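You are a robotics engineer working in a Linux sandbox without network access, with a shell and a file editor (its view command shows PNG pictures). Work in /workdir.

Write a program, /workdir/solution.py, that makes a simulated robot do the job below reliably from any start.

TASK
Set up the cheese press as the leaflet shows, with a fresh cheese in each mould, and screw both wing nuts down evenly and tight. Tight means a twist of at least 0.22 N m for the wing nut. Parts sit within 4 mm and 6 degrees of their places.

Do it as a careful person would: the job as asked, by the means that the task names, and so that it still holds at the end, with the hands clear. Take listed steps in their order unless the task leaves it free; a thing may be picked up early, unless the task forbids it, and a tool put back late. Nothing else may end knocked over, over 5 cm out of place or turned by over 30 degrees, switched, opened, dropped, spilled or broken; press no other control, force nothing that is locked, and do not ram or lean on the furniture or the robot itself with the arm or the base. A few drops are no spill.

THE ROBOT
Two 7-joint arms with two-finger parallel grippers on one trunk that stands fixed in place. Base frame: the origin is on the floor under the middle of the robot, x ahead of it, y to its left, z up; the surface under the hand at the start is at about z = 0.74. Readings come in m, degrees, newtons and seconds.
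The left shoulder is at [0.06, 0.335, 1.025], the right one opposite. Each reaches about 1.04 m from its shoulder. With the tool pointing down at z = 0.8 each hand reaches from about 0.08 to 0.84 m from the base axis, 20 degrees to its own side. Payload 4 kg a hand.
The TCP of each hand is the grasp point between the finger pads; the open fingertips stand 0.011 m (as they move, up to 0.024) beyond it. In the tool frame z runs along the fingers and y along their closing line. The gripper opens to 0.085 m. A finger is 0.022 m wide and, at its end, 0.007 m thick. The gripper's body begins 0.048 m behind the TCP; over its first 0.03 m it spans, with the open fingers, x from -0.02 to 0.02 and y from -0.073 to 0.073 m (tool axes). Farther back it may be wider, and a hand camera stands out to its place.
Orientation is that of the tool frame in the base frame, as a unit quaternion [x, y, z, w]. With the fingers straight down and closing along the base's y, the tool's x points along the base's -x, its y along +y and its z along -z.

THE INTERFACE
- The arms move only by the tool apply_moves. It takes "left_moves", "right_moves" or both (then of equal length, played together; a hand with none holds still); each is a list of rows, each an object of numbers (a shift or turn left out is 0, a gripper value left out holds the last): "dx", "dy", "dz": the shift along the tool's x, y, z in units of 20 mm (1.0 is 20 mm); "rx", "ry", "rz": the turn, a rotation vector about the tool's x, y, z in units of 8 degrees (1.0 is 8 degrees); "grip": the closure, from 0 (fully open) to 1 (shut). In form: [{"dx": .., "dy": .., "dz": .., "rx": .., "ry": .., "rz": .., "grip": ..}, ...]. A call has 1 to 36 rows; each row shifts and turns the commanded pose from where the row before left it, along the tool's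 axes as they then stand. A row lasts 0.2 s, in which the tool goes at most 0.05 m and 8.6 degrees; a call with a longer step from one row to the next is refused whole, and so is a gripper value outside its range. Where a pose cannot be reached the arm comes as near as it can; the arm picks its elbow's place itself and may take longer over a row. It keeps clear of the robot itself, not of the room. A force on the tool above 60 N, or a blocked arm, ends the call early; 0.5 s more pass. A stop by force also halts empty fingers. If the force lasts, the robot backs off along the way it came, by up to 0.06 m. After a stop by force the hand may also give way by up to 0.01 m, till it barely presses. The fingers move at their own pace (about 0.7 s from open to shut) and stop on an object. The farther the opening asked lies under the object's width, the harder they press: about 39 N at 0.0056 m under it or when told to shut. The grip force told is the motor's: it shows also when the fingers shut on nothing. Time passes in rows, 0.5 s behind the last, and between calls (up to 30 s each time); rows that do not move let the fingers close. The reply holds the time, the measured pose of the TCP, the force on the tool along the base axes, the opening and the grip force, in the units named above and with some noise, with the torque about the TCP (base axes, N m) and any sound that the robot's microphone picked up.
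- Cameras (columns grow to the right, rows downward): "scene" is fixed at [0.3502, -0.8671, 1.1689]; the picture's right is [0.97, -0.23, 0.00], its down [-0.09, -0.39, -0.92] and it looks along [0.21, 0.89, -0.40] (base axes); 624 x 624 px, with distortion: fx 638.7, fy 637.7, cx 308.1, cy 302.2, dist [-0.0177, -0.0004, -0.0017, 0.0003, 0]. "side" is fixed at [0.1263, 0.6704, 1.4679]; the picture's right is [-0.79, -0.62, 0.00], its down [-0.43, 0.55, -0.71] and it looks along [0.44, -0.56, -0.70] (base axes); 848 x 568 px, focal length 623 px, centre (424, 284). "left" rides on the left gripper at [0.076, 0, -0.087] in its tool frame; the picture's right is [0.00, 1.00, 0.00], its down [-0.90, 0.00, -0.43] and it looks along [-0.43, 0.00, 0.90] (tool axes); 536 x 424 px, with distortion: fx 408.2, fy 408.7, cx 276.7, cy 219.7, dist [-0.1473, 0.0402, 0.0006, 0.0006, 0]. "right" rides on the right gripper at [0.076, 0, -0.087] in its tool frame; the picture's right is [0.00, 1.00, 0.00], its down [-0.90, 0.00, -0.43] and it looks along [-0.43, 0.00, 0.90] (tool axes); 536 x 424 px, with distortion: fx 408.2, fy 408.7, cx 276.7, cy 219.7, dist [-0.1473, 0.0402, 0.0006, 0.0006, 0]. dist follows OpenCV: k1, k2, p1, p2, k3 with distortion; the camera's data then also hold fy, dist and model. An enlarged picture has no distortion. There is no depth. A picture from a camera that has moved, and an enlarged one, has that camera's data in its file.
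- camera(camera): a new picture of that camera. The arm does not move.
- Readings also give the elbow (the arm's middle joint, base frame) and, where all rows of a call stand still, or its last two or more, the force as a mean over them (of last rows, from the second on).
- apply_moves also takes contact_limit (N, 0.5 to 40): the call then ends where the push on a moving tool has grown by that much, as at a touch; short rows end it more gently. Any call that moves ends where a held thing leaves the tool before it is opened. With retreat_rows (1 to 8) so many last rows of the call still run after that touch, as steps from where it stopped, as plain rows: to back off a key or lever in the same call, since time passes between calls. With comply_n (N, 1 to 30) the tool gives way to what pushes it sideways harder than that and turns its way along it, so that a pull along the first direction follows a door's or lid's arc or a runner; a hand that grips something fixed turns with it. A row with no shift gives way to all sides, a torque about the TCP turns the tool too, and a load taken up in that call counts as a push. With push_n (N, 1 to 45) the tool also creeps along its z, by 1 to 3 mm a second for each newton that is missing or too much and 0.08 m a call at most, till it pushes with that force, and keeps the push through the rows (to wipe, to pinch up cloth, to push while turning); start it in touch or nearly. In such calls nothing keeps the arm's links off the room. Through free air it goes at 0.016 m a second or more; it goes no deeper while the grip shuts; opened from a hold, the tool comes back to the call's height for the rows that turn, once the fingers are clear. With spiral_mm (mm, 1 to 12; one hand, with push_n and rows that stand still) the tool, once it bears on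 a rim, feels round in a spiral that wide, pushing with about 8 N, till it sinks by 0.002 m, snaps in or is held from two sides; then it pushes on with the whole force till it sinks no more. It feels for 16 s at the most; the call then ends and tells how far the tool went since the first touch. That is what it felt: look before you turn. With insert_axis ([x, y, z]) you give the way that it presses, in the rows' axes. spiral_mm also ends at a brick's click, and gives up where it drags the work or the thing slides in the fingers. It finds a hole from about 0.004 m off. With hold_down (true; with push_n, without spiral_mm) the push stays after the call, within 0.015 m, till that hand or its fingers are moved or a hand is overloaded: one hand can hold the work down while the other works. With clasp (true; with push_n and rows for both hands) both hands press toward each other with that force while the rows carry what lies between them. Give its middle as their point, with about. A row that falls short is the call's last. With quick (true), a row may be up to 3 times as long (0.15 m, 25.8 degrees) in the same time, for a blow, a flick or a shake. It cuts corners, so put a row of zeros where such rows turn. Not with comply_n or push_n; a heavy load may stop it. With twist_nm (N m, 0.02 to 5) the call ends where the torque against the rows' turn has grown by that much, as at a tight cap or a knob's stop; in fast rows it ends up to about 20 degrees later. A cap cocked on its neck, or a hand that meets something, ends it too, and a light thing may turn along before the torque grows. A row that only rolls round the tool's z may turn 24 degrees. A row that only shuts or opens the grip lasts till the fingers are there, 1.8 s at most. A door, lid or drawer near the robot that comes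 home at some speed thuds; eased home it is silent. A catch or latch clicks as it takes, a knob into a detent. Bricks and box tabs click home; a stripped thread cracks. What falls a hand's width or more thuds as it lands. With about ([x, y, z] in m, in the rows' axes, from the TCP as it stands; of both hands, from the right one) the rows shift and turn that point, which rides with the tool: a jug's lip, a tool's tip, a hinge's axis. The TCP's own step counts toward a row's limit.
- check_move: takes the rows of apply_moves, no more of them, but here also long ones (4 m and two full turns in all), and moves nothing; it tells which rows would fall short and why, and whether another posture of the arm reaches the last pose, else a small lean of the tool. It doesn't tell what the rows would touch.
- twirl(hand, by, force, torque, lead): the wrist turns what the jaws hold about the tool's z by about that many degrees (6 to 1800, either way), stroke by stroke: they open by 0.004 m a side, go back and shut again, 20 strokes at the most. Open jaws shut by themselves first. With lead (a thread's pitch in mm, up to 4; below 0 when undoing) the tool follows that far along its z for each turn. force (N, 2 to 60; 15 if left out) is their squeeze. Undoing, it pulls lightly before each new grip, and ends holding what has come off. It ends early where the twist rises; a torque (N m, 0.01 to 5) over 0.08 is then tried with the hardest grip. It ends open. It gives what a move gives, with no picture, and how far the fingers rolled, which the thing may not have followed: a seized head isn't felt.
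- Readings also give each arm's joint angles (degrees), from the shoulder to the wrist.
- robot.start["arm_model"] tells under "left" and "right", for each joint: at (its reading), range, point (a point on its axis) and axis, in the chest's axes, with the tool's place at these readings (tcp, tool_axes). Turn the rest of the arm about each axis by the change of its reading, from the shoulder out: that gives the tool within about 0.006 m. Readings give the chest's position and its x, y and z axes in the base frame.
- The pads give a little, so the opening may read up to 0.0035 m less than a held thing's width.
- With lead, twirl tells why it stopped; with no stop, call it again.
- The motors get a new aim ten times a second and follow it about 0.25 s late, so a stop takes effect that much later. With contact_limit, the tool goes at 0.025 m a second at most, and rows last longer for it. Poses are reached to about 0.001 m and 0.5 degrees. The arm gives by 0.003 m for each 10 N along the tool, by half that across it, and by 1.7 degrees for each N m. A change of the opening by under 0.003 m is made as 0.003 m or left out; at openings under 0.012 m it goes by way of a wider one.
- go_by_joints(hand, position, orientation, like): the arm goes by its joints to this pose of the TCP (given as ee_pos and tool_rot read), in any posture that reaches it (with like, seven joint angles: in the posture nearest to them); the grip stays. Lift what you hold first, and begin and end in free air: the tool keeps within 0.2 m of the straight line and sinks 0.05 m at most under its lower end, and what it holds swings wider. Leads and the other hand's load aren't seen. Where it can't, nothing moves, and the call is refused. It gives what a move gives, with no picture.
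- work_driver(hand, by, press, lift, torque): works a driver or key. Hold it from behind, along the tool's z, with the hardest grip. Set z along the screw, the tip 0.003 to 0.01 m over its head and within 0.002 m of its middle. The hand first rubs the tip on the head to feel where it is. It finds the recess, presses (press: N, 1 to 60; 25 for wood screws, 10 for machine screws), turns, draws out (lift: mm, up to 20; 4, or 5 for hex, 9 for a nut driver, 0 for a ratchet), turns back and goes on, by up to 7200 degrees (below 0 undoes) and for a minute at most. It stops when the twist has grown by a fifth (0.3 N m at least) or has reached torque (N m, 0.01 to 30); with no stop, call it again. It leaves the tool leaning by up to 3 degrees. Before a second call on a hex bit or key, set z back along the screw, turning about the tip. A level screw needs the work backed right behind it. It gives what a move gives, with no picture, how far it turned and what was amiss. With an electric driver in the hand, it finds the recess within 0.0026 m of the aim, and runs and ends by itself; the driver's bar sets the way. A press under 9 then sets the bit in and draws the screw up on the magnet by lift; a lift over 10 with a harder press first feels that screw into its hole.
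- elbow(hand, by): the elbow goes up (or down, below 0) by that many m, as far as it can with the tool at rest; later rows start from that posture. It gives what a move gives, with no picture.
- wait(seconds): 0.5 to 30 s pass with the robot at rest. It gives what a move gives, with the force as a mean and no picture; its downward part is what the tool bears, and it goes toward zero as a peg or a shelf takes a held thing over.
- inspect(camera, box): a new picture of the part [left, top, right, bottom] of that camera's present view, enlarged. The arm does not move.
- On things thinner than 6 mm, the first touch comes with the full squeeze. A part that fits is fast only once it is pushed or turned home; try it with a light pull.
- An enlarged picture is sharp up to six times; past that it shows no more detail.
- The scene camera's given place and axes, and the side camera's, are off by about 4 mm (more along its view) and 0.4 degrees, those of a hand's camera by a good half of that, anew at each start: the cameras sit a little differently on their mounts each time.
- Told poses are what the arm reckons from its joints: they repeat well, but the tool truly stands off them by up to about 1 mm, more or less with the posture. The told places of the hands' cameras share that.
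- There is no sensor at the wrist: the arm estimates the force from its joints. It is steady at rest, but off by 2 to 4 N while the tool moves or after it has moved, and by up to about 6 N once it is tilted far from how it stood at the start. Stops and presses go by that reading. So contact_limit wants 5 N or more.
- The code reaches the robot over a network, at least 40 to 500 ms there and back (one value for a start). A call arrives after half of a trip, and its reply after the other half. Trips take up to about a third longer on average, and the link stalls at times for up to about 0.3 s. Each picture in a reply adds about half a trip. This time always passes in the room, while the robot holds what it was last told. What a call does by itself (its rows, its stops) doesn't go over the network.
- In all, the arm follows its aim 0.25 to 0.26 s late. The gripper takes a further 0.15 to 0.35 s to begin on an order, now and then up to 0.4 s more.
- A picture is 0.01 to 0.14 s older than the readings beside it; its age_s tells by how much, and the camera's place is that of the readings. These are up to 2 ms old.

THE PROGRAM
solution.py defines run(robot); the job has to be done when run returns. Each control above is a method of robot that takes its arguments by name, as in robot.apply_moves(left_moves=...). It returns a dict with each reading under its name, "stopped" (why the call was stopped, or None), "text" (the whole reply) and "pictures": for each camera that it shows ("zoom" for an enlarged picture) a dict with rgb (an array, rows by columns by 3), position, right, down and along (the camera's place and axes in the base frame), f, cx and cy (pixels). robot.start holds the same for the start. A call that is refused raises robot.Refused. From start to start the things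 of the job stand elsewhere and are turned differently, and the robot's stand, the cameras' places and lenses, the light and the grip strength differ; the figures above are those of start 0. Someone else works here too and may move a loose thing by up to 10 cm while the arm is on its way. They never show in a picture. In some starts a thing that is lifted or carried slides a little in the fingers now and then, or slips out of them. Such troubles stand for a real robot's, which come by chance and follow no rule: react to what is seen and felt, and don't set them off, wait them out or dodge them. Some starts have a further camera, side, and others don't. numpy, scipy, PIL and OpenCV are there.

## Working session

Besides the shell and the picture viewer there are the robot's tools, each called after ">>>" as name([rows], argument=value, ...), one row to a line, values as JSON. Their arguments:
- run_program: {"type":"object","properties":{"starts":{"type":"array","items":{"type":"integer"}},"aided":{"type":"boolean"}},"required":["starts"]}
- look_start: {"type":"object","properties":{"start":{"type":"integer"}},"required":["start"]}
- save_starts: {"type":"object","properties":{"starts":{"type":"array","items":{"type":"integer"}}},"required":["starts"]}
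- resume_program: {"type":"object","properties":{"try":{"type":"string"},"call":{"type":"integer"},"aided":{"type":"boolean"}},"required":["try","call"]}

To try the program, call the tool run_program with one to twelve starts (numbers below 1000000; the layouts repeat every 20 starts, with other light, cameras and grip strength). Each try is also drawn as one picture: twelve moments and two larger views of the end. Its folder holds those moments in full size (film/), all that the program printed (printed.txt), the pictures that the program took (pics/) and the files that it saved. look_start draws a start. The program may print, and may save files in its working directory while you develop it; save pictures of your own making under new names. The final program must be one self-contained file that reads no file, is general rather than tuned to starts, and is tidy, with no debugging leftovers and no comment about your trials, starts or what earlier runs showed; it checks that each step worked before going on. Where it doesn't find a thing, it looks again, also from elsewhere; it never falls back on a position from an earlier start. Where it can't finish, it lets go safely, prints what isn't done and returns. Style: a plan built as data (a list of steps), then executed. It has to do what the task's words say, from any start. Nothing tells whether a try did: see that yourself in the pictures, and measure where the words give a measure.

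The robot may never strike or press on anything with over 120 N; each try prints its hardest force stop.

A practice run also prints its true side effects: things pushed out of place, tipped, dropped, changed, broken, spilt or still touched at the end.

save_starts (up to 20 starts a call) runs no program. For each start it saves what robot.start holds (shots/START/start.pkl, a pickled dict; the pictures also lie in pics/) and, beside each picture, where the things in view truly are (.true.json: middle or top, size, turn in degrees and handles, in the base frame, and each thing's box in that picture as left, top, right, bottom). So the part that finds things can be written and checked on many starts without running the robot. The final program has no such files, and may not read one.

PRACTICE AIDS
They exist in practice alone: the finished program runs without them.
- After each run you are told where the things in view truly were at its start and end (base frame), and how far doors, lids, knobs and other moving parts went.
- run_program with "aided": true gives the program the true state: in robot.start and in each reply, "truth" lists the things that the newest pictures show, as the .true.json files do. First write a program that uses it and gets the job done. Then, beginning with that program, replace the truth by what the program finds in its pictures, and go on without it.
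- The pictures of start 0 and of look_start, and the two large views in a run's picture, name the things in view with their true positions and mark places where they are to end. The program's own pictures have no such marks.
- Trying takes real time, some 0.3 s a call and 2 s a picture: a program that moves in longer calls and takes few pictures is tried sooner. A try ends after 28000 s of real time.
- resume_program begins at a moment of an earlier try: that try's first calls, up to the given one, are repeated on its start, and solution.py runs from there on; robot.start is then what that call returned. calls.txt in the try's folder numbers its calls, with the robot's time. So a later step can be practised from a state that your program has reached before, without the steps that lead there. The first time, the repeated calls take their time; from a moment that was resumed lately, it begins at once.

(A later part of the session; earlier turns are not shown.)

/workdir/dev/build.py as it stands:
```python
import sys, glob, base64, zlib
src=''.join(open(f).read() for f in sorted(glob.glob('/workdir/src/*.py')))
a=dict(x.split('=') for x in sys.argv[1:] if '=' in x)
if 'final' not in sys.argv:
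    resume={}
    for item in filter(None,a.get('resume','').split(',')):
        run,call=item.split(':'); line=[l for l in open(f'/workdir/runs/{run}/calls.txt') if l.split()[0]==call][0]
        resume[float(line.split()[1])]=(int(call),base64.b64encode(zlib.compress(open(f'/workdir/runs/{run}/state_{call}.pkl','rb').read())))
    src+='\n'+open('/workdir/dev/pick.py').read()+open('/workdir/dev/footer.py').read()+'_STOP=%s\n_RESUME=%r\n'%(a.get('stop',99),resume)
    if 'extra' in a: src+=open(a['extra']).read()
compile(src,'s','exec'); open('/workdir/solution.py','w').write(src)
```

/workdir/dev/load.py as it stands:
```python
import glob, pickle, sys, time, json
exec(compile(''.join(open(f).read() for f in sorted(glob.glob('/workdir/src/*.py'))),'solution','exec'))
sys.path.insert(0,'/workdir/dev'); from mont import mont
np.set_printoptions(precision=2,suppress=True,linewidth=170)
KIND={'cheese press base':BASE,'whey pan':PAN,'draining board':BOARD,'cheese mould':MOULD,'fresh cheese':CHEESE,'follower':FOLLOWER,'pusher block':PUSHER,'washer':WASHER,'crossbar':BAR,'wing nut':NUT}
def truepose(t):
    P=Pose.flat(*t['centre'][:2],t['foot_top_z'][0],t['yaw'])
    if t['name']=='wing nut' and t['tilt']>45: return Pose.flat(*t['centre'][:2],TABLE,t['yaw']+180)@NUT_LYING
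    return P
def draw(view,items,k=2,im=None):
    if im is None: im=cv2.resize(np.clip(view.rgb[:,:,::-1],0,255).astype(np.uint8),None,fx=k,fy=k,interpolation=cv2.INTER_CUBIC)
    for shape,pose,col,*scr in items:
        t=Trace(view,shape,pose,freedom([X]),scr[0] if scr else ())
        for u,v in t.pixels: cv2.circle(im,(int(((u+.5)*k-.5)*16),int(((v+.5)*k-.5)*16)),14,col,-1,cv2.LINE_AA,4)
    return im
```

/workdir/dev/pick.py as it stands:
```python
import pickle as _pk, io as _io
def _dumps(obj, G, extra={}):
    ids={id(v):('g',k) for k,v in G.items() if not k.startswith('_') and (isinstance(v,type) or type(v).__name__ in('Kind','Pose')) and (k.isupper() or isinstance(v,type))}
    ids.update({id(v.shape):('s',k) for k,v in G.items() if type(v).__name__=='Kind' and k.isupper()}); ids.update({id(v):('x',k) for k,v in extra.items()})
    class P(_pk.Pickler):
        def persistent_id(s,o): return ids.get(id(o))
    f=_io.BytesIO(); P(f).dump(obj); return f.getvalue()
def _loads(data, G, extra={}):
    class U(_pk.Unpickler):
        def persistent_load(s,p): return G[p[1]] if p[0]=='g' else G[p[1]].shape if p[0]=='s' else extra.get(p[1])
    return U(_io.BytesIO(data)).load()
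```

```bash
cd /workdir; for s in 3 0; do echo == $s; grep -E 'examine|pick washer|grasp|DROP|TROUBLE|stop' runs/049_start$s/log.txt | cut -c1-200 | tail -44; done; OMP_NUM_THREADS=1 timeout 400 python dev/p1.py 0 7 | tail -50
```

```text
== 3
28 54s  pick washer right cost 0.1 (570 -231 776) yaw -165 lean 0 -> (617 -53 909) yaw -149 lean 0 fine
37 116s    grasp True 0.0269 [('(580 -184 759)', 0), ('(568 -233 759)', 0)]
40 122s DROP 1 (-15 -24 24)
41 123s TROUBLE Slipped the washer slipped out of the fingers
53 153s    #17 examine washer q 0.60 seen 1.24 doubt 0.68 dist 176 moved (-0.2 -0.1 0.8) (1.3 6.6 0.1) err(0.5 0.2 -2.1) tilt 22.7/24
53 153s    #17 examine washer q 0.55 seen 1.80 doubt 0.52 dist 175 moved (-0.1 0.4 1.6) (-2.0 -1.0 0.7) err(0.4 0.7 -0.5) tilt 21.4/24
53 153s  pick washer right cost 12.7 (607 -230 768) yaw 172 lean 21 -> (680 -300 770) yaw 180 lean 0 table
55 161s    #18 examine washer q 0.78 seen 0.89 doubt 1.38 dist 171 moved (1.9 -0.3 1.8) (1.9 2.5 -0.6) err(2.3 0.3 1.2) tilt 24.2/24
55 161s    #18 examine washer q 0.78 seen 0.89 doubt 1.29 dist 168 moved (-0.0 0.0 -0.0) (0.5 0.3 -0.2) err(2.3 0.3 1.2) tilt 24.6/24
58 170s    grasp True 0.0272 [('(580 -184 759)', 0), ('(598 -229 747)', 24)]
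64 182s  pick washer right cost 0.4 (680 -300 765) yaw 180 lean 0 -> (617 -53 915) yaw -149 lean 0 fine
69 193s    grasp True 0.0269 [('(580 -184 759)', 0), ('(680 -299 742)', 0)]
72 199s DROP 2 (-14 -8 45)
73 201s TROUBLE Slipped the washer slipped out of the fingers
85 232s    #25 examine washer q 0.68 seen 1.28 doubt 0.53 dist 169 moved (0.1 -0.1 0.1) (-0.2 0.1 0.0) err(0.2 0.4 -1.9) tilt 21.1/20
85 232s    #25 examine washer q 0.66 seen 1.41 doubt 0.47 dist 169 moved (0.1 0.1 0.1) (0.7 -0.2 -0.2) err(0.3 0.5 -1.8) tilt 20.5/20
85 232s  pick washer right cost 11.3 (581 -216 774) yaw -138 lean 20 -> (674 -300 767) yaw 180 lean 0 table
87 240s    #26 examine washer q 0.83 seen 0.84 doubt 1.32 dist 162 moved (1.1 1.3 1.6) (-2.1 -1.3 0.9) err(1.3 1.9 -0.3) tilt 21.2/20
87 240s    #26 examine washer q 0.83 seen 0.85 doubt 1.22 dist 160 moved (0.1 0.0 0.1) (-0.3 -0.4 0.2) err(1.4 1.9 -0.2) tilt 21.1/20
90 249s    grasp True 0.0275 [('(580 -185 759)', 0), ('(580 -216 754)', 19)]
96 262s  pick washer right cost 0.4 (680 -300 765) yaw 180 lean 0 -> (617 -53 915) yaw -149 lean 0 fine
101 273s    grasp True 0.0275 [('(580 -185 759)', 0), ('(680 -299 742)', 0)]
104 280s DROP 3 (-24 26 24)
105 281s TROUBLE Slipped the washer slipped out of the fingers
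117 312s    #33 examine washer q 0.55 seen 1.76 doubt 0.40 dist 175 moved (0.1 -0.0 0.2) (-0.4 -0.8 -0.1) err(1.3 0.2 -1.9) tilt 20.8/23
117 312s    #33 examine washer q 0.56 seen 1.55 doubt 0.40 dist 175 moved (0.1 -0.2 -0.1) (-0.5 -0.3 -0.2) err(1.4 0.0 -2.0) tilt 21.3/23
117 312s  pick washer right cost 13.1 (534 -221 766) yaw 163 lean 21 -> (680 -300 770) yaw 180 lean 0 table
119 321s    #34 examine washer q 0.75 seen 0.89 doubt 1.64 dist 191 moved (1.1 0.1 4.6) (0.7 -1.4 0.4) err(2.5 0.1 2.6) tilt 22.4/23
119 321s    #34 examine washer q 0.74 seen 0.91 doubt 1.48 dist 186 moved (0.1 -0.0 0.5) (-0.0 -0.4 0.0) err(2.6 0.1 3.1) tilt 22.8/23
122 329s    grasp True 0.0259 [('(583 -179 759)', 0), ('(539 -222 746)', 20)]
128 342s  pick washer right cost 0.4 (680 -300 765) yaw -180 lean 0 -> (617 -53 915) yaw -149 lean 0 fine
133 353s    grasp True 0.0259 [('(583 -179 759)', 0), ('(681 -300 742)', 0)]
136 360s DROP 4 (-34 -8 45)
137 361s TROUBLE Slipped the washer slipped out of the fingers
149 391s    #41 examine washer q 0.73 seen 1.32 doubt 0.45 dist 175 moved (0.0 0.0 0.3) (1.4 -0.0 0.1) err(1.0 0.3 -1.1) tilt 24.4/23
149 391s    #41 examine washer q 0.74 seen 1.31 doubt 0.45 dist 175 moved (-0.0 -0.0 -0.0) (0.2 -0.1 -0.1) err(0.9 0.3 -1.1) tilt 24.6/23
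149 391s  pick washer right cost 12.6 (572 -267 767) yaw -100 lean 25 -> (680 -300 770) yaw 180 lean 0 table
152 404s    #42 examine washer q 0.76 seen 0.79 doubt 1.85 dist 190 moved (-0.1 0.7 3.3) (-2.1 -1.1 -0.7) err(0.8 1.0 2.2) tilt 22.8/23
152 404s    #42 examine washer q 0.75 seen 0.91 doubt 1.49 dist 187 moved (-0.0 0.0 0.3) (-0.0 -0.3 -0.1) err(0.8 1.1 2.4) tilt 22.9/23
155 413s    grasp True 0.0269 [('(588 -180 759)', 0), ('(573 -259 747)', 22)]
161 427s  pick washer right cost 0.4 (680 -300 765) yaw -180 lean 0 -> (617 -53 915) yaw -149 lean 0 fine
166 438s    grasp True 0.0259 [('(588 -180 759)', 0), ('(681 -299 742)', 0)]
== 0
51 124s    #17 examine washer q 0.58 seen 1.81 doubt 0.52 dist 178 moved (0.0 -0.0 -0.0) (-0.1 -0.5 0.1) err(-0.2 -0.5 0.2) tilt 27.2/27
51 124s    #17 examine washer q 0.58 seen 1.80 doubt 0.51 dist 178 moved (0.0 0.0 0.0) (-0.2 -0.1 0.1) err(-0.2 -0.5 0.2) tilt 27.1/27
51 124s  pick washer right cost 12.7 (642 -265 771) yaw -172 lean 12 -> (524 -200 770) yaw 180 lean 15 table
53 132s    #18 examine washer q 0.81 seen 0.87 doubt 1.33 dist 180 moved (1.9 0.1 2.4) (0.2 0.9 -0.2) err(1.7 -0.3 2.6) tilt 28.0/27
53 132s    #18 examine washer q 0.81 seen 0.88 doubt 1.22 dist 177 moved (0.1 0.0 0.1) (0.2 0.0 -0.1) err(1.8 -0.3 2.7) tilt 28.0/27
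56 139s    grasp True 0.0275 [('(609 -221 759)', 0), ('(637 -266 748)', 27)]
62 150s  pick washer right cost 0.4 (530 -200 765) yaw -120 lean 0 -> (611 -84 915) yaw -149 lean 0 fine
67 162s    grasp True 0.0255 [('(609 -221 759)', 0), ('(531 -202 742)', 0)]
70 167s DROP 2 (17 -12 45)
71 168s TROUBLE Slipped the washer slipped out of the fingers
83 196s    #25 examine washer q 0.58 seen 1.51 doubt 0.40 dist 179 moved (0.3 -0.0 0.3) (1.1 -2.6 0.5) err(0.4 -1.3 -0.1) tilt 27.9/27
83 196s    #25 examine washer q 0.57 seen 1.83 doubt 0.38 dist 178 moved (-0.3 0.0 -0.3) (-1.0 2.6 -0.4) err(0.1 -1.3 -0.4) tilt 25.3/27
83 196s  pick washer right cost 12.1 (574 -262 767) yaw -179 lean 25 -> (530 -200 769) yaw -165 lean 0 table
85 203s    #26 examine washer q 0.74 seen 0.87 doubt 1.78 dist 195 moved (0.2 -0.2 3.1) (1.4 -1.6 0.6) err(0.3 -1.5 2.6) tilt 27.0/27
85 203s    #26 examine washer q 0.73 seen 0.91 doubt 1.55 dist 192 moved (0.0 -0.0 0.2) (0.0 -0.2 0.0) err(0.3 -1.5 2.8) tilt 27.2/27
88 211s    grasp True 0.0261 [('(609 -220 759)', 0), ('(584 -262 748)', 27)]
94 222s  pick washer right cost 0.4 (530 -200 765) yaw -120 lean 0 -> (611 -84 915) yaw -149 lean 0 fine
99 233s    grasp True 0.0261 [('(609 -220 759)', 0), ('(531 -200 742)', 0)]
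102 238s DROP 3 (25 23 24)
103 239s TROUBLE Slipped the washer slipped out of the fingers
115 268s    #33 examine washer q 0.52 seen 1.77 doubt 0.55 dist 180 moved (-0.0 0.0 -0.1) (0.0 -0.2 -0.0) err(-0.1 -1.0 -0.4) tilt 28.3/22
115 268s    #33 examine washer q 0.54 seen 1.80 doubt 0.53 dist 180 moved (0.1 0.0 0.2) (-1.9 1.4 1.0) err(0.1 -0.9 -0.2) tilt 29.8/22
115 268s  pick washer right cost 11.5 (647 -270 766) yaw -175 lean 0 -> (526 -199 767) yaw 165 lean 30 table
117 277s    #34 examine washer q 0.80 seen 0.77 doubt 1.71 dist 187 moved (1.7 -0.4 3.3) (-0.1 0.3 0.1) err(1.8 -1.3 3.1) tilt 30.1/22
117 277s    #34 examine washer q 0.80 seen 0.77 doubt 1.49 dist 184 moved (0.1 -0.0 0.2) (-0.2 0.4 0.1) err(1.9 -1.3 3.3) tilt 30.5/22
120 284s    grasp True 0.0273 [('(609 -220 759)', 0), ('(642 -272 747)', 22)]
126 295s  pick washer right cost 0.4 (529 -200 765) yaw -120 lean 0 -> (611 -84 915) yaw -149 lean 0 fine
131 307s    grasp True 0.0273 [('(609 -220 759)', 0), ('(530 -200 742)', 0)]
132 308s    stop stopped in row 4 (right hand): the held thing left the tool F [0.0, 1.3, -2.1] Tz -0.1
132 308s TROUBLE Slipped the washer slipped out of the fingers
144 335s    #41 examine washer q 0.59 seen 1.81 doubt 0.45 dist 184 moved (0.1 0.1 -0.2) (0.7 -1.3 0.0) err(-0.5 -0.4 -0.2) tilt 1.4/0
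144 335s    #41 examine washer q 0.59 seen 1.82 doubt 0.13 dist 184 moved (-0.0 -0.0 0.0) (0.0 0.0 0.0) err(-0.6 -0.5 0.0) tilt 0.0/0
144 335s  pick washer right cost 0.4 (530 -200 765) yaw -120 lean 0 -> (611 -84 915) yaw -149 lean 0 fine
150 350s    grasp True 0.0261 [('(609 -220 759)', 0), ('(531 -200 742)', 0)]
153 355s DROP 4 (30 10 45)
154 356s TROUBLE Slipped the washer slipped out of the fingers
166 385s    #47 examine washer q 0.55 seen 1.62 doubt 0.52 dist 172 moved (-0.1 0.0 0.1) (0.6 2.6 0.3) err(-0.7 -1.6 -0.9) tilt 19.9/25
166 385s    #47 examine washer q 0.54 seen 1.78 doubt 0.47 dist 172 moved (0.1 0.1 0.2) (0.5 2.4 0.3) err(-0.5 -1.5 -0.7) tilt 22.2/25
166 385s  pick washer right cost 10.8 (630 -284 773) yaw 154 lean 22 -> (455 -250 767) yaw -165 lean 0 table
168 396s    #48 examine washer q 0.81 seen 0.89 doubt 1.36 dist 169 moved (0.7 -0.5 1.2) (1.6 3.1 -0.0) err(0.3 -2.1 0.4) tilt 25.7/25
168 396s    #48 examine washer q 0.81 seen 0.89 doubt 1.28 dist 168 moved (-0.1 0.1 -0.1) (0.2 0.5 0.0) err(0.2 -2.1 0.3) tilt 26.2/25
171 403s    grasp True 0.0273 [('(609 -220 759)', 0), ('(623 -281 756)', 25)]
177 414s  pick washer right cost 0.4 (456 -250 765) yaw -165 lean 0 -> (611 -84 915) yaw -149 lean 0 fine
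182 424s    grasp True 0.0267 [('(609 -220 759)', 0), ('(456 -253 742)', 0)]
0 5s panL:0.3^139(23) boaR:0.1^17(13) mouL:0.1^27(17) mouL:0.2^64(21) cheL:0.3^12(15) cheL:0.9/10^12(18) folL:0.5/10^14(14) folL:0.8/10^32(21) pusR:0.0^7(15) pusR:0.6/10^6(15) croR:2.7/20^13(14) wasR:0.5^7(12) wasR:1.5/10^6(21) nutR~:1.4/50^67(30) nutR:0.1^5(13) nutR~:2.5^108(22) nutL:0.1^4(24)
7 6s panL:0.3^140(23) boaL:0.2^17(13) mouL:0.4/10^34(20) mouL:0.9/10^72(24) cheL:0.7/10^13(15) cheL:0.3^8(17) folL:0.5/10^15(18) folL:0.0^13(16) pusR:0.9/10^7(16) pusL:1.0/10^4(15) croR~:1.3/7^130(20) croL:1.2^14(32) wasR:0.9/10^5(11) wasL:1.2/10^5(15) nutR~:1.2/50^19(28) nutR:1.2/20^3(13) nutR~:3.0^15(36) nutL:0.1^3(24)
```

```bash
cd /workdir; python dev/build.py final; cp -r src src_050; cp solution.py final_050.py; diff final_047.py solution.py; awk 'length>120' solution.py | wc -l; python -m pyflakes solution.py 2>&1 | head; grep -nE 'open\(|pickle|truth|import ' solution.py
```

```text
1378a1379,1389
> def fallen_washer_grips(rest):
>     """By the ends of its level diameter; shallow and with the pads set off, it can be had from beside a step."""
>     jaws, point = JAWS[WASHER], 0.002 * Z
>     slants, sides = (range(-30, 46, 15), (1, -1)) if rest.tilt else ((-10, 0, 10), (1,))
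>     for slant, side, offset, depth in itertools.product(slants, sides, (0, 6, -6), (4, 2, 0.5)):
>         R = pointing(90 * side, slant * side)
>         tool = Pose(rest(point) + R @ (offset * MM, 0, depth * MM - fingertip(jaws.width)), R)
>         cost = 0.01 * abs(slant - rest.tilt / 2) + 0.3 * (side < 0) + 0.05 * abs(offset) + 0.6 * max(0, 3.5 - depth)
>         yield Grip(rest.inverse() @ tool, point, jaws, cost, False)
> 
> 
1396c1407,1408
<     (WASHER, UPRIGHT): pinches((0, 0, 3.5), [0], 1.1, JAWS[WASHER]),
---
>     (WASHER, UPRIGHT): [*pinches((0, 0, 3.5), [0], 1.1, JAWS[WASHER]), *fallen_washer_grips(UPRIGHT)],
>     **{(WASHER, rest): fallen_washer_grips(rest) for rest in WASHER.tumbles},
1404,1405c1416,1417
<        for kind, height, like in ((MOULD, 36, MOULD), (CHEESE, 30, CHEESE), (FOLLOWER, 6, DISC), (PUSHER, 20, PUSHER),
<                                   (WASHER, 2, WASHER)) for rest in kind.tumbles}}.items()}
---
>        for kind, height, like in ((MOULD, 36, MOULD), (CHEESE, 30, CHEESE), (FOLLOWER, 6, DISC), (PUSHER, 20, PUSHER))
>        for rest in kind.tumbles}}.items()}
1511a1524,1526
>         picks = itertools.product(self.hands, GRIPS[thing.kind, thing.rest])
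>         if all(self.best_pick(hand, grip, thing.pose, thing.rest)[0] == np.inf for hand, grip in picks):
>             return None
1652c1667,1668
<         """Corrects the pose of a loose thing that may not lie as it should."""
---
>         """Corrects the pose of a loose thing that may not lie as it should.
>         One view tells little of a small thing's distance, which then stays as it was."""
1662c1678,1679
<         thing.lie_awry(found.pose)
---
>         ray = unit(views[0].camera.p - thing.middle) * (thing.awry and len(views) == 1 and found.doubt > 0.001)
>         thing.lie_awry(found.pose.shifted(ray * (ray @ (thing.middle - found.pose(kind.shape.middle)))))
0
python3.13: No module named pyflakes
6:import contextlib
7:import itertools
8:from collections import namedtuple
10:import cv2
11:import numpy as np
12:from scipy.spatial.transform import Rotation
```

>>> run_program(starts=[135,136,137,138,139,140,141,142,143,144,145,146], aided=false)

```text
start 135: the program ran to its end; ended at 1496 s after 623 calls; force stops 0; side effects: none; picture: runs/050_start135/film.png
truly, at the start (base frame, m): cheese press base middle [0.57, 0.02, 0.819], turned -90.0 degrees; whey pan middle [0.41, 0.103, 0.75], turned -92.0 degrees; draining board middle [0.395, -0.222, 0.758], turned -111.0 degrees; cheese mould middle [0.408, 0.313, 0.765], turned 173.0 degrees; fresh cheese middle [0.626, 0.261, 0.762], turned -139.0 degrees; follower middle [0.711, 0.155, 0.755], turned 102.0 degrees; pusher block middle [0.53, -0.268, 0.755], turned -81.0 degrees; washer middle [0.614, -0.234, 0.759], turned -80.0 degrees; cheese mould middle [0.507, 0.399, 0.765], turned -109.0 degrees; fresh cheese middle [0.367, 0.404, 0.762], turned -151.0 degrees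; follower middle [0.688, 0.397, 0.755], turned 49.0 degrees; pusher block middle [0.487, -0.367, 0.755], turned -69.0 degrees; washer middle [0.623, -0.283, 0.759], turned -80.0 degrees; crossbar middle [0.752, -0.312, 0.75], turned -91.0 degrees; wing nut middle [0.706, -0.125, 0.749], turned -3.0 degrees; wing nut middle [0.432, -0.453, 0.749], turned 103.0 degrees
truly, at the end (base frame, m): cheese press base middle [0.57, 0.02, 0.819], turned -90.0 degrees; whey pan middle [0.571, 0.019, 0.775], turned -90.0 degrees; draining board middle [0.571, 0.02, 0.787], turned -90.0 degrees; cheese mould middle [0.57, -0.027, 0.802], turned 112.0 degrees; fresh cheese middle [0.571, -0.028, 0.799], turned -169.0 degrees; follower middle [0.571, -0.027, 0.837], turned 99.0 degrees; pusher block middle [0.571, 0.066, 0.848], turned -51.0 degrees; washer middle [0.571, 0.134, 0.885], turned -8.0 degrees; cheese mould middle [0.57, 0.065, 0.802], turned -78.0 degrees; fresh cheese middle [0.571, 0.065, 0.799], turned -118.0 degrees; follower middle [0.571, 0.066, 0.837], turned 65.0 degrees; pusher block middle [0.571, -0.027, 0.848], turned -26.0 degrees; washer middle [0.569, -0.095, 0.885], turned -42.0 degrees; crossbar middle [0.571, 0.019, 0.873], turned 90.0 degrees; wing nut middle [0.569, -0.095, 0.898], turned -163.0 degrees; wing nut middle [0.571, 0.135, 0.899], turned 4.0 degrees
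fit the draining board: the draining board is not where it was
fit the right wing nut: the right arm fell 6 mm short
twist at the nuts: 0.21 N m, 0.27 N m
twist at the nuts: 0.62 N m, 0.68 N m
The press is set up and both wing nuts are tight.

start 136: the program ran to its end; ended at 1428 s after 613 calls; force stops 0; side effects: none; picture: runs/050_start136/film.png
truly, at the start (base frame, m): cheese press base middle [0.519, 0.002, 0.819], turned -95.0 degrees; whey pan middle [0.359, 0.103, 0.75], turned -89.0 degrees; draining board middle [0.37, -0.09, 0.758], turned -90.0 degrees; cheese mould middle [0.318, 0.291, 0.765], turned -81.0 degrees; fresh cheese middle [0.47, 0.414, 0.762], turned -119.0 degrees; follower middle [0.614, 0.239, 0.755], turned -121.0 degrees; pusher block middle [0.447, -0.229, 0.755], turned -144.0 degrees; washer middle [0.547, -0.22, 0.759], turned -67.0 degrees; cheese mould middle [0.366, 0.379, 0.765], turned 105.0 degrees; fresh cheese middle [0.41, 0.269, 0.762], turned -101.0 degrees; follower middle [0.589, 0.354, 0.755], turned -21.0 degrees; pusher block middle [0.459, -0.386, 0.755], turned -151.0 degrees; washer middle [0.566, -0.266, 0.759], turned -67.0 degrees; crossbar middle [0.658, -0.305, 0.75], turned 88.0 degrees; wing nut middle [0.379, -0.456, 0.749], turned -125.0 degrees; wing nut middle [0.682, -0.125, 0.749], turned -51.0 degrees
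truly, at the end (base frame, m): cheese press base middle [0.518, 0.002, 0.819], turned -95.0 degrees; whey pan middle [0.519, 0.003, 0.775], turned -95.0 degrees; draining board middle [0.518, 0.003, 0.787], turned -95.0 degrees; cheese mould middle [0.522, 0.049, 0.802], turned -129.0 degrees; fresh cheese middle [0.522, 0.049, 0.799], turned -93.0 degrees; follower middle [0.523, 0.049, 0.837], turned -140.0 degrees; pusher block middle [0.516, -0.043, 0.848], turned -123.0 degrees; washer middle [0.529, 0.117, 0.885], turned 29.0 degrees; cheese mould middle [0.514, -0.043, 0.802], turned 40.0 degrees; fresh cheese middle [0.514, -0.043, 0.799], turned -134.0 degrees; follower middle [0.515, -0.043, 0.837], turned -67.0 degrees; pusher block middle [0.523, 0.048, 0.848], turned -110.0 degrees; washer middle [0.509, -0.112, 0.885], turned -43.0 degrees; crossbar middle [0.519, 0.003, 0.873], turned 85.0 degrees; wing nut middle [0.528, 0.117, 0.899], turned 146.0 degrees; wing nut middle [0.508, -0.112, 0.899], turned -118.0 degrees
fit the crossbar: the crossbar stays 6.9 mm above its place
twist at the nuts: 0.50 N m, 1.03 N m
twist at the nuts: 0.62 N m, 0.80 N m
The press is set up and both wing nuts are tight.

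start 137: the program ran to its end; ended at 1420 s after 628 calls; force stops 0; side effects: none; picture: runs/050_start137/film.png
truly, at the start (base frame, m): cheese press base middle [0.469, -0.013, 0.819], turned -91.0 degrees; whey pan middle [0.312, 0.056, 0.75], turned -85.0 degrees; draining board middle [0.298, -0.161, 0.758], turned -97.0 degrees; cheese mould middle [0.48, 0.307, 0.765], turned 82.0 degrees; fresh cheese middle [0.343, 0.256, 0.762], turned -57.0 degrees; follower middle [0.431, 0.396, 0.755], turned -1.0 degrees; pusher block middle [0.402, -0.389, 0.755], turned 97.0 degrees; washer middle [0.425, -0.209, 0.759], turned -82.0 degrees; cheese mould middle [0.356, 0.391, 0.765], turned 94.0 degrees; fresh cheese middle [0.562, 0.206, 0.762], turned -130.0 degrees; follower middle [0.241, 0.313, 0.755], turned -129.0 degrees; pusher block middle [0.279, -0.463, 0.755], turned 36.0 degrees; washer middle [0.432, -0.259, 0.759], turned -82.0 degrees; crossbar middle [0.583, -0.347, 0.75], turned -77.0 degrees; wing nut middle [0.323, -0.355, 0.749], turned 78.0 degrees; wing nut middle [0.494, -0.387, 0.749], turned 139.0 degrees
truly, at the end (base frame, m): cheese press base middle [0.469, -0.014, 0.819], turned -91.0 degrees; whey pan middle [0.469, -0.014, 0.775], turned -91.0 degrees; draining board middle [0.469, -0.013, 0.787], turned -91.0 degrees; cheese mould middle [0.468, -0.059, 0.802], turned 18.0 degrees; fresh cheese middle [0.47, 0.032, 0.799], turned -73.0 degrees; follower middle [0.468, -0.058, 0.837], turned 28.0 degrees; pusher block middle [0.468, -0.058, 0.848], turned 154.0 degrees; washer middle [0.472, 0.101, 0.885], turned -20.0 degrees; cheese mould middle [0.469, 0.032, 0.802], turned 92.0 degrees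; fresh cheese middle [0.469, -0.06, 0.799], turned -161.0 degrees; follower middle [0.47, 0.031, 0.837], turned 170.0 degrees; pusher block middle [0.47, 0.032, 0.848], turned 96.0 degrees; washer middle [0.468, -0.129, 0.885], turned -84.0 degrees; crossbar middle [0.47, -0.014, 0.873], turned 89.0 degrees; wing nut middle [0.471, 0.101, 0.899], turned 172.0 degrees; wing nut middle [0.467, -0.129, 0.899], turned 66.0 degrees
fit the crossbar: the crossbar stays 6.0 mm above its place
twist at the nuts: 0.41 N m, 0.51 N m
twist at the nuts: 0.78 N m, 0.73 N m
The press is set up and both wing nuts are tight.

start 138: the program ran to its end; ended at 1440 s after 591 calls; force stops 0; side effects: none; picture: runs/050_start138/film.png
truly, at the start (base frame, m): cheese press base middle [0.697, 0.06, 0.819], turned 109.0 degrees; whey pan middle [0.516, 0.045, 0.75], turned -87.0 degrees; draining board middle [0.511, -0.173, 0.758], turned -99.0 degrees; cheese mould middle [0.467, 0.277, 0.765], turned 154.0 degrees; fresh cheese middle [0.725, 0.374, 0.762], turned -69.0 degrees; follower middle [0.641, 0.387, 0.755], turned 163.0 degrees; pusher block middle [0.543, -0.369, 0.755], turned -25.0 degrees; washer middle [0.754, -0.157, 0.759], turned -126.0 degrees; cheese mould middle [0.591, 0.291, 0.765], turned 129.0 degrees; fresh cheese middle [0.494, 0.383, 0.762], turned 1.0 degrees; follower middle [0.72, 0.275, 0.755], turned -35.0 degrees; pusher block middle [0.544, -0.46, 0.755], turned 151.0 degrees; washer middle [0.724, -0.198, 0.759], turned -126.0 degrees; crossbar middle [0.761, -0.397, 0.75], turned 82.0 degrees; wing nut middle [0.855, -0.226, 0.749], turned -105.0 degrees; wing nut middle [0.648, -0.393, 0.749], turned 53.0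 degrees
truly, at the end (base frame, m): cheese press base middle [0.695, 0.06, 0.819], turned 110.0 degrees; whey pan middle [0.697, 0.06, 0.775], turned -70.0 degrees; draining board middle [0.696, 0.06, 0.787], turned -70.0 degrees; cheese mould middle [0.68, 0.103, 0.802], turned 128.0 degrees; fresh cheese middle [0.679, 0.103, 0.799], turned 72.0 degrees; follower middle [0.68, 0.102, 0.837], turned -42.0 degrees; pusher block middle [0.68, 0.102, 0.848], turned 40.0 degrees; washer middle [0.657, 0.168, 0.885], turned -109.0 degrees; cheese mould middle [0.711, 0.018, 0.802], turned 104.0 degrees; fresh cheese middle [0.711, 0.018, 0.799], turned 154.0 degrees; follower middle [0.711, 0.018, 0.837], turned -75.0 degrees; pusher block middle [0.711, 0.018, 0.848], turned -174.0 degrees; washer middle [0.734, -0.048, 0.885], turned -155.0 degrees; crossbar middle [0.695, 0.059, 0.873], turned -70.0 degrees; wing nut middle [0.734, -0.049, 0.899], turned 134.0 degrees; wing nut middle [0.657, 0.168, 0.899], turned -107.0 degrees
twist at the nuts: 0.32 N m, 0.38 N m
twist at the nuts: 1.08 N m, 0.68 N m
The press is set up and both wing nuts are tight.

start 139: the program ran to its end; ended at 1382 s after 594 calls; force stops 0; side effects: none; picture: runs/050_start139/film.png
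truly, at the start (base frame, m): cheese press base middle [0.512, 0.06, 0.819], turned -92.0 degrees; whey pan middle [0.343, 0.154, 0.75], turned -89.0 degrees; draining board middle [0.37, -0.04, 0.758], turned -90.0 degrees; cheese mould middle [0.333, 0.337, 0.765], turned 63.0 degrees; fresh cheese middle [0.425, 0.415, 0.762], turned 165.0 degrees; follower middle [0.648, 0.044, 0.755], turned -137.0 degrees; pusher block middle [0.309, -0.167, 0.755], turned -174.0 degrees; washer middle [0.467, -0.18, 0.759], turned -95.0 degrees; cheese mould middle [0.638, 0.268, 0.765], turned 160.0 degrees; fresh cheese middle [0.662, 0.367, 0.762], turned 164.0 degrees; follower middle [0.443, 0.498, 0.755], turned -16.0 degrees; pusher block middle [0.538, -0.132, 0.755], turned 145.0 degrees; washer middle [0.462, -0.23, 0.759], turned -95.0 degrees; crossbar middle [0.683, -0.21, 0.75], turned -81.0 degrees; wing nut middle [0.373, -0.299, 0.749], turned -147.0 degrees; wing nut middle [0.523, -0.405, 0.749], turned -51.0 degrees
truly, at the end (base frame, m): cheese press base middle [0.513, 0.06, 0.819], turned -92.0 degrees; whey pan middle [0.513, 0.06, 0.775], turned -92.0 degrees; draining board middle [0.512, 0.06, 0.787], turned -92.0 degrees; cheese mould middle [0.513, 0.106, 0.802], turned 1.0 degrees; fresh cheese middle [0.512, 0.015, 0.799], turned 102.0 degrees; follower middle [0.511, 0.014, 0.837], turned -154.0 degrees; pusher block middle [0.515, 0.106, 0.848], turned -145.0 degrees; washer middle [0.516, 0.175, 0.885], turned -69.0 degrees; cheese mould middle [0.511, 0.014, 0.802], turned 99.0 degrees; fresh cheese middle [0.512, 0.107, 0.799], turned 133.0 degrees; follower middle [0.514, 0.106, 0.837], turned 27.0 degrees; pusher block middle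 [0.511, 0.014, 0.848], turned 157.0 degrees; washer middle [0.509, -0.055, 0.885], turned -93.0 degrees; crossbar middle [0.514, 0.061, 0.873], turned -92.0 degrees; wing nut middle [0.509, -0.055, 0.899], turned -104.0 degrees; wing nut middle [0.517, 0.175, 0.899], turned 150.0 degrees
twist at the nuts: 0.48 N m, 0.41 N m
twist at the nuts: 0.64 N m, 0.72 N m
The press is set up and both wing nuts are tight.

start 140: the program ran to its end; ended at 1641 s after 690 calls; force stops 0; side effects: none; picture: runs/050_start140/film.png
truly, at the start (base frame, m): cheese press base middle [0.609, 0.029, 0.819], turned -89.0 degrees; whey pan middle [0.471, 0.118, 0.75], turned -93.0 degrees; draining board middle [0.448, -0.094, 0.758], turned -96.0 degrees; cheese mould middle [0.457, 0.278, 0.765], turned -74.0 degrees; fresh cheese middle [0.504, 0.411, 0.762], turned -9.0 degrees; follower middle [0.749, 0.202, 0.755], turned -89.0 degrees; pusher block middle [0.7, -0.249, 0.755], turned 70.0 degrees; washer middle [0.609, -0.221, 0.759], turned -87.0 degrees; cheese mould middle [0.598, 0.394, 0.765], turned -21.0 degrees; fresh cheese middle [0.583, 0.232, 0.762], turned -120.0 degrees; follower middle [0.429, 0.428, 0.755], turned 78.0 degrees; pusher block middle [0.534, -0.27, 0.755], turned -80.0 degrees; washer middle [0.611, -0.271, 0.759], turned -87.0 degrees; crossbar middle [0.751, -0.016, 0.75], turned 90.0 degrees; wing nut middle [0.715, -0.353, 0.749], turned 65.0 degrees; wing nut middle [0.536, -0.405, 0.749], turned 165.0 degrees
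truly, at the end (base frame, m): cheese press base middle [0.609, 0.029, 0.819], turned -89.0 degrees; whey pan middle [0.609, 0.028, 0.775], turned -89.0 degrees; draining board middle [0.61, 0.028, 0.787], turned -89.0 degrees; cheese mould middle [0.609, 0.075, 0.802], turned -116.0 degrees; fresh cheese middle [0.609, 0.075, 0.799], turned 8.0 degrees; follower middle [0.611, -0.017, 0.837], turned -147.0 degrees; pusher block middle [0.608, 0.076, 0.848], turned 87.0 degrees; washer middle [0.607, 0.145, 0.885], turned 5.0 degrees; cheese mould middle [0.611, -0.017, 0.802], turned -79.0 degrees; fresh cheese middle [0.611, -0.017, 0.799], turned -146.0 degrees; follower middle [0.609, 0.076, 0.837], turned 111.0 degrees; pusher block middle [0.611, -0.017, 0.848], turned -49.0 degrees; washer middle [0.612, -0.087, 0.885], turned -82.0 degrees; crossbar middle [0.609, 0.028, 0.873], turned 91.0 degrees; wing nut middle [0.607, 0.144, 0.899], turned -173.0 degrees; wing nut middle [0.611, -0.086, 0.898], turned -166.0 degrees
fit the whey pan: the whey pan is not where it was
fit the whey pan: the whey pan slipped out of the fingers
fit the whey pan: the whey pan slipped out of the fingers
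fit the left cheese: the cheese slipped out of the fingers
twist at the nuts: 0.29 N m, 0.30 N m
twist at the nuts: 0.79 N m, 0.64 N m
The press is set up and both wing nuts are tight.

start 141: the program ran to its end; ended at 1455 s after 610 calls; force stops 0; side effects: none; picture: runs/050_start141/film.png
truly, at the start (base frame, m): cheese press base middle [0.53, 0.068, 0.819], turned -88.0 degrees; whey pan middle [0.386, 0.236, 0.75], turned -89.0 degrees; draining board middle [0.36, -0.175, 0.758], turned 111.0 degrees; cheese mould middle [0.535, 0.296, 0.765], turned 172.0 degrees; fresh cheese middle [0.353, 0.467, 0.762], turned -154.0 degrees; follower middle [0.622, 0.306, 0.755], turned 160.0 degrees; pusher block middle [0.348, 0.057, 0.755], turned 130.0 degrees; washer middle [0.502, -0.131, 0.759], turned -80.0 degrees; cheese mould middle [0.669, 0.486, 0.765], turned -96.0 degrees; fresh cheese middle [0.444, 0.475, 0.762], turned -6.0 degrees; follower middle [0.488, 0.384, 0.755], turned -59.0 degrees; pusher block middle [0.648, -0.149, 0.755], turned 125.0 degrees; washer middle [0.511, -0.18, 0.759], turned -80.0 degrees; crossbar middle [0.74, -0.198, 0.75], turned 78.0 degrees; wing nut middle [0.566, -0.297, 0.749], turned 13.0 degrees; wing nut middle [0.486, -0.355, 0.749], turned -54.0 degrees
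truly, at the end (base frame, m): cheese press base middle [0.53, 0.068, 0.819], turned -88.0 degrees; whey pan middle [0.529, 0.067, 0.775], turned 92.0 degrees; draining board middle [0.53, 0.067, 0.787], turned 92.0 degrees; cheese mould middle [0.531, 0.021, 0.802], turned 113.0 degrees; fresh cheese middle [0.527, 0.112, 0.799], turned -153.0 degrees; follower middle [0.532, 0.021, 0.837], turned 120.0 degrees; pusher block middle [0.533, 0.021, 0.848], turned 132.0 degrees; washer middle [0.526, 0.182, 0.885], turned -8.0 degrees; cheese mould middle [0.528, 0.112, 0.802], turned -64.0 degrees; fresh cheese middle [0.531, 0.02, 0.799], turned -4.0 degrees; follower middle [0.529, 0.113, 0.837], turned -83.0 degrees; pusher block middle [0.53, 0.113, 0.848], turned 157.0 degrees; washer middle [0.535, -0.047, 0.885], turned -82.0 degrees; crossbar middle [0.531, 0.069, 0.873], turned -88.0 degrees; wing nut middle [0.535, -0.047, 0.899], turned 93.0 degrees; wing nut middle [0.526, 0.183, 0.899], turned 174.0 degrees
fit the whey pan: the whey pan stays 4.4 mm above its place
fit the left follower: the follower is not where it was
twist at the nuts: 0.48 N m, 0.40 N m
twist at the nuts: 0.76 N m, 0.46 N m
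The press is set up and both wing nuts are tight.

start 142: the program ran to its end; ended at 1569 s after 629 calls; force stops 0; side effects: none; picture: runs/050_start142/film.png
truly, at the start (base frame, m): cheese press base middle [0.474, -0.035, 0.819], turned -96.0 degrees; whey pan middle [0.299, 0.045, 0.75], turned -90.0 degrees; draining board middle [0.307, -0.165, 0.758], turned 90.0 degrees; cheese mould middle [0.311, 0.257, 0.765], turned -106.0 degrees; fresh cheese middle [0.393, 0.357, 0.762], turned 109.0 degrees; follower middle [0.489, 0.19, 0.755], turned 48.0 degrees; pusher block middle [0.474, -0.408, 0.755], turned -87.0 degrees; washer middle [0.527, -0.241, 0.759], turned -113.0 degrees; cheese mould middle [0.276, 0.362, 0.765], turned 90.0 degrees; fresh cheese middle [0.407, 0.279, 0.762], turned 85.0 degrees; follower middle [0.552, 0.284, 0.755], turned 106.0 degrees; pusher block middle [0.36, -0.302, 0.755], turned -19.0 degrees; washer middle [0.507, -0.287, 0.759], turned -113.0 degrees; crossbar middle [0.613, -0.092, 0.75], turned -95.0 degrees; wing nut middle [0.283, -0.335, 0.749], turned 80.0 degrees; wing nut middle [0.397, -0.414, 0.749], turned 42.0 degrees
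truly, at the end (base frame, m): cheese press base middle [0.473, -0.035, 0.819], turned -96.0 degrees; whey pan middle [0.475, -0.034, 0.775], turned -96.0 degrees; draining board middle [0.474, -0.035, 0.787], turned 84.0 degrees; cheese mould middle [0.468, -0.081, 0.802], turned -157.0 degrees; fresh cheese middle [0.481, 0.012, 0.799], turned 110.0 degrees; follower middle [0.468, -0.081, 0.837], turned 12.0 degrees; pusher block middle [0.468, -0.08, 0.848], turned -33.0 degrees; washer middle [0.486, 0.08, 0.885], turned -86.0 degrees; cheese mould middle [0.48, 0.012, 0.802], turned 84.0 degrees; fresh cheese middle [0.469, -0.081, 0.799], turned 50.0 degrees; follower middle [0.479, 0.011, 0.837], turned 87.0 degrees; pusher block middle [0.478, 0.011, 0.848], turned 21.0 degrees; washer middle [0.463, -0.15, 0.885], turned -102.0 degrees; crossbar middle [0.474, -0.034, 0.873], turned -96.0 degrees; wing nut middle [0.462, -0.15, 0.899], turned 89.0 degrees; wing nut middle [0.485, 0.079, 0.899], turned 155.0 degrees
fit the left cheese: the cheese slipped out of the fingers
fit the left follower: the follower is not where it was
twist at the nuts: 0.45 N m, 0.26 N m
twist at the nuts: 0.50 N m, 0.53 N m
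The press is set up and both wing nuts are tight.

start 143: the program ran to its end; ended at 1567 s after 638 calls; force stops 0; side effects: none; picture: runs/050_start143/film.png
truly, at the start (base frame, m): cheese press base middle [0.645, 0.058, 0.819], turned -104.0 degrees; whey pan middle [0.466, 0.171, 0.75], turned -89.0 degrees; draining board middle [0.478, -0.037, 0.758], turned -92.0 degrees; cheese mould middle [0.472, 0.335, 0.765], turned 106.0 degrees; fresh cheese middle [0.565, 0.324, 0.762], turned 105.0 degrees; follower middle [0.707, 0.282, 0.755], turned 134.0 degrees; pusher block middle [0.498, -0.275, 0.755], turned 63.0 degrees; washer middle [0.58, -0.184, 0.759], turned -104.0 degrees; cheese mould middle [0.411, 0.478, 0.765], turned -75.0 degrees; fresh cheese middle [0.552, 0.468, 0.762], turned -109.0 degrees; follower middle [0.718, 0.432, 0.755], turned -52.0 degrees; pusher block middle [0.484, -0.176, 0.755], turned -62.0 degrees; washer middle [0.568, -0.232, 0.759], turned -104.0 degrees; crossbar middle [0.528, -0.377, 0.75], turned -9.0 degrees; wing nut middle [0.816, -0.133, 0.749], turned -77.0 degrees; wing nut middle [0.751, -0.188, 0.749], turned -75.0 degrees
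truly, at the end (base frame, m): cheese press base middle [0.646, 0.058, 0.819], turned -104.0 degrees; whey pan middle [0.645, 0.058, 0.775], turned -104.0 degrees; draining board middle [0.645, 0.058, 0.787], turned -104.0 degrees; cheese mould middle [0.634, 0.014, 0.802], turned 152.0 degrees; fresh cheese middle [0.635, 0.014, 0.799], turned 44.0 degrees; follower middle [0.635, 0.014, 0.837], turned 75.0 degrees; pusher block middle [0.657, 0.102, 0.848], turned 77.0 degrees; washer middle [0.673, 0.169, 0.885], turned -119.0 degrees; cheese mould middle [0.656, 0.103, 0.802], turned -58.0 degrees; fresh cheese middle [0.658, 0.103, 0.799], turned -121.0 degrees; follower middle [0.657, 0.102, 0.837], turned -61.0 degrees; pusher block middle [0.635, 0.014, 0.848], turned -45.0 degrees; washer middle [0.619, -0.054, 0.885], turned -83.0 degrees; crossbar middle [0.646, 0.058, 0.873], turned 76.0 degrees; wing nut middle [0.618, -0.054, 0.898], turned -163.0 degrees; wing nut middle [0.673, 0.17, 0.899], turned 3.0 degrees
fit the right wing nut: the wing nut has not taken on its thread
twist at the nuts: 0.66 N m, 0.36 N m
twist at the nuts: 0.61 N m, 0.66 N m
The press is set up and both wing nuts are tight.

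start 144: the program ran to its end; ended at 1422 s after 614 calls; force stops 0; side effects: none; picture: runs/050_start144/film.png
truly, at the start (base frame, m): cheese press base middle [0.554, 0.148, 0.819], turned -91.0 degrees; whey pan middle [0.368, 0.219, 0.75], turned -94.0 degrees; draining board middle [0.353, 0.02, 0.758], turned -92.0 degrees; cheese mould middle [0.339, 0.42, 0.765], turned 32.0 degrees; fresh cheese middle [0.646, 0.488, 0.762], turned 122.0 degrees; follower middle [0.648, 0.385, 0.755], turned 67.0 degrees; pusher block middle [0.344, -0.165, 0.755], turned -163.0 degrees; washer middle [0.505, -0.076, 0.759], turned -75.0 degrees; cheese mould middle [0.47, 0.489, 0.765], turned 74.0 degrees; fresh cheese middle [0.557, 0.524, 0.762], turned 154.0 degrees; follower middle [0.456, 0.376, 0.755], turned -20.0 degrees; pusher block middle [0.509, -0.233, 0.755], turned -22.0 degrees; washer middle [0.518, -0.125, 0.759], turned -75.0 degrees; crossbar middle [0.625, -0.226, 0.75], turned -104.0 degrees; wing nut middle [0.42, -0.13, 0.749], turned -26.0 degrees; wing nut middle [0.364, -0.288, 0.749], turned -90.0 degrees
truly, at the end (base frame, m): cheese press base middle [0.553, 0.148, 0.819], turned -91.0 degrees; whey pan middle [0.554, 0.148, 0.775], turned -91.0 degrees; draining board middle [0.554, 0.147, 0.787], turned -91.0 degrees; cheese mould middle [0.555, 0.194, 0.802], turned -43.0 degrees; fresh cheese middle [0.554, 0.101, 0.799], turned 78.0 degrees; follower middle [0.555, 0.194, 0.837], turned 23.0 degrees; pusher block middle [0.555, 0.195, 0.848], turned -119.0 degrees; washer middle [0.556, 0.263, 0.885], turned -40.0 degrees; cheese mould middle [0.553, 0.101, 0.802], turned 14.0 degrees; fresh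 cheese middle [0.554, 0.194, 0.799], turned -176.0 degrees; follower middle [0.553, 0.101, 0.837], turned -64.0 degrees; pusher block middle [0.552, 0.101, 0.848], turned 7.0 degrees; washer middle [0.552, 0.033, 0.885], turned -87.0 degrees; crossbar middle [0.554, 0.148, 0.873], turned 89.0 degrees; wing nut middle [0.552, 0.033, 0.899], turned -105.0 degrees; wing nut middle [0.555, 0.263, 0.899], turned -15.0 degrees
fit the whey pan: the whey pan is not where it was
twist at the nuts: 0.31 N m, 0.24 N m
twist at the nuts: 0.68 N m, 0.50 N m
The press is set up and both wing nuts are tight.

start 145: the program ran to its end; ended at 1718 s after 646 calls; force stops 0; side effects: none; picture: runs/050_start145/film.png
truly, at the start (base frame, m): cheese press base middle [0.558, -0.028, 0.819], turned -92.0 degrees; whey pan middle [0.388, 0.141, 0.75], turned -89.0 degrees; draining board middle [0.383, -0.116, 0.758], turned -75.0 degrees; cheese mould middle [0.548, 0.17, 0.765], turned 96.0 degrees; fresh cheese middle [0.64, 0.201, 0.762], turned 85.0 degrees; follower middle [0.433, 0.382, 0.755], turned -46.0 degrees; pusher block middle [0.398, -0.398, 0.755], turned -44.0 degrees; washer middle [0.409, -0.257, 0.759], turned -105.0 degrees; cheese mould middle [0.347, 0.289, 0.765], turned -84.0 degrees; fresh cheese middle [0.506, 0.279, 0.762], turned 66.0 degrees; follower middle [0.594, 0.352, 0.755], turned 125.0 degrees; pusher block middle [0.513, -0.327, 0.755], turned 165.0 degrees; washer middle [0.396, -0.305, 0.759], turned -105.0 degrees; crossbar middle [0.653, -0.361, 0.75], turned 56.0 degrees; wing nut middle [0.316, -0.292, 0.749], turned -77.0 degrees; wing nut middle [0.359, -0.489, 0.749], turned 80.0 degrees
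truly, at the end (base frame, m): cheese press base middle [0.558, -0.029, 0.819], turned -92.0 degrees; whey pan middle [0.557, -0.03, 0.775], turned -92.0 degrees; draining board middle [0.558, -0.028, 0.787], turned -92.0 degrees; cheese mould middle [0.556, -0.074, 0.802], turned -26.0 degrees; fresh cheese middle [0.556, -0.073, 0.799], turned 57.0 degrees; follower middle [0.559, 0.018, 0.837], turned -15.0 degrees; pusher block middle [0.56, 0.018, 0.848], turned 2.0 degrees; washer middle [0.555, -0.144, 0.885], turned -108.0 degrees; cheese mould middle [0.559, 0.018, 0.802], turned -128.0 degrees; fresh cheese middle [0.558, 0.019, 0.799], turned 52.0 degrees; follower middle [0.556, -0.073, 0.837], turned 81.0 degrees; pusher block middle [0.557, -0.074, 0.848], turned -150.0 degrees; washer middle [0.563, 0.086, 0.885], turned -70.0 degrees; crossbar middle [0.559, -0.028, 0.873], turned 88.0 degrees; wing nut middle [0.562, 0.086, 0.899], turned -30.0 degrees; wing nut middle [0.554, -0.144, 0.898], turned 40.0 degrees
fit the left cheese: the cheese slipped out of the fingers
twist at the nuts: 0.47 N m, 0.41 N m
twist at the nuts: 0.68 N m, 0.59 N m
The press is set up and both wing nuts are tight.

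start 146: the program ran to its end; ended at 1402 s after 624 calls; force stops 0; side effects: none; picture: runs/050_start146/film.png
truly, at the start (base frame, m): cheese press base middle [0.549, 0.104, 0.819], turned -81.0 degrees; whey pan middle [0.354, 0.25, 0.75], turned 94.0 degrees; draining board middle [0.349, 0.012, 0.758], turned 91.0 degrees; cheese mould middle [0.443, 0.431, 0.765], turned 3.0 degrees; fresh cheese middle [0.498, 0.315, 0.762], turned -146.0 degrees; follower middle [0.614, 0.414, 0.755], turned -77.0 degrees; pusher block middle [0.318, -0.143, 0.755], turned 92.0 degrees; washer middle [0.508, -0.136, 0.759], turned -87.0 degrees; cheese mould middle [0.339, 0.499, 0.765], turned -50.0 degrees; fresh cheese middle [0.435, 0.529, 0.762], turned 45.0 degrees; follower middle [0.535, 0.442, 0.755], turned -106.0 degrees; pusher block middle [0.328, -0.307, 0.755], turned -36.0 degrees; washer middle [0.511, -0.186, 0.759], turned -87.0 degrees; crossbar middle [0.607, -0.223, 0.75], turned 91.0 degrees; wing nut middle [0.389, -0.202, 0.749], turned 33.0 degrees; wing nut middle [0.464, -0.267, 0.749], turned 152.0 degrees
truly, at the end (base frame, m): cheese press base middle [0.55, 0.105, 0.819], turned -80.0 degrees; whey pan middle [0.55, 0.105, 0.775], turned 99.0 degrees; draining board middle [0.551, 0.105, 0.787], turned 99.0 degrees; cheese mould middle [0.558, 0.059, 0.802], turned -61.0 degrees; fresh cheese middle [0.557, 0.059, 0.799], turned -180.0 degrees; follower middle [0.543, 0.15, 0.837], turned -112.0 degrees; pusher block middle [0.559, 0.06, 0.848], turned 117.0 degrees; washer middle [0.531, 0.218, 0.885], turned -60.0 degrees; cheese mould middle [0.543, 0.15, 0.802], turned -55.0 degrees; fresh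 cheese middle [0.543, 0.15, 0.799], turned 70.0 degrees; follower middle [0.559, 0.06, 0.837], turned -159.0 degrees; pusher block middle [0.544, 0.15, 0.848], turned -103.0 degrees; washer middle [0.571, -0.008, 0.885], turned -75.0 degrees; crossbar middle [0.551, 0.106, 0.873], turned -80.0 degrees; wing nut middle [0.53, 0.219, 0.899], turned 159.0 degrees; wing nut middle [0.57, -0.008, 0.899], turned -76.0 degrees
twist at the nuts: 0.43 N m, 0.65 N m
twist at the nuts: 0.58 N m, 0.69 N m
The press is set up and both wing nuts are tight.
```

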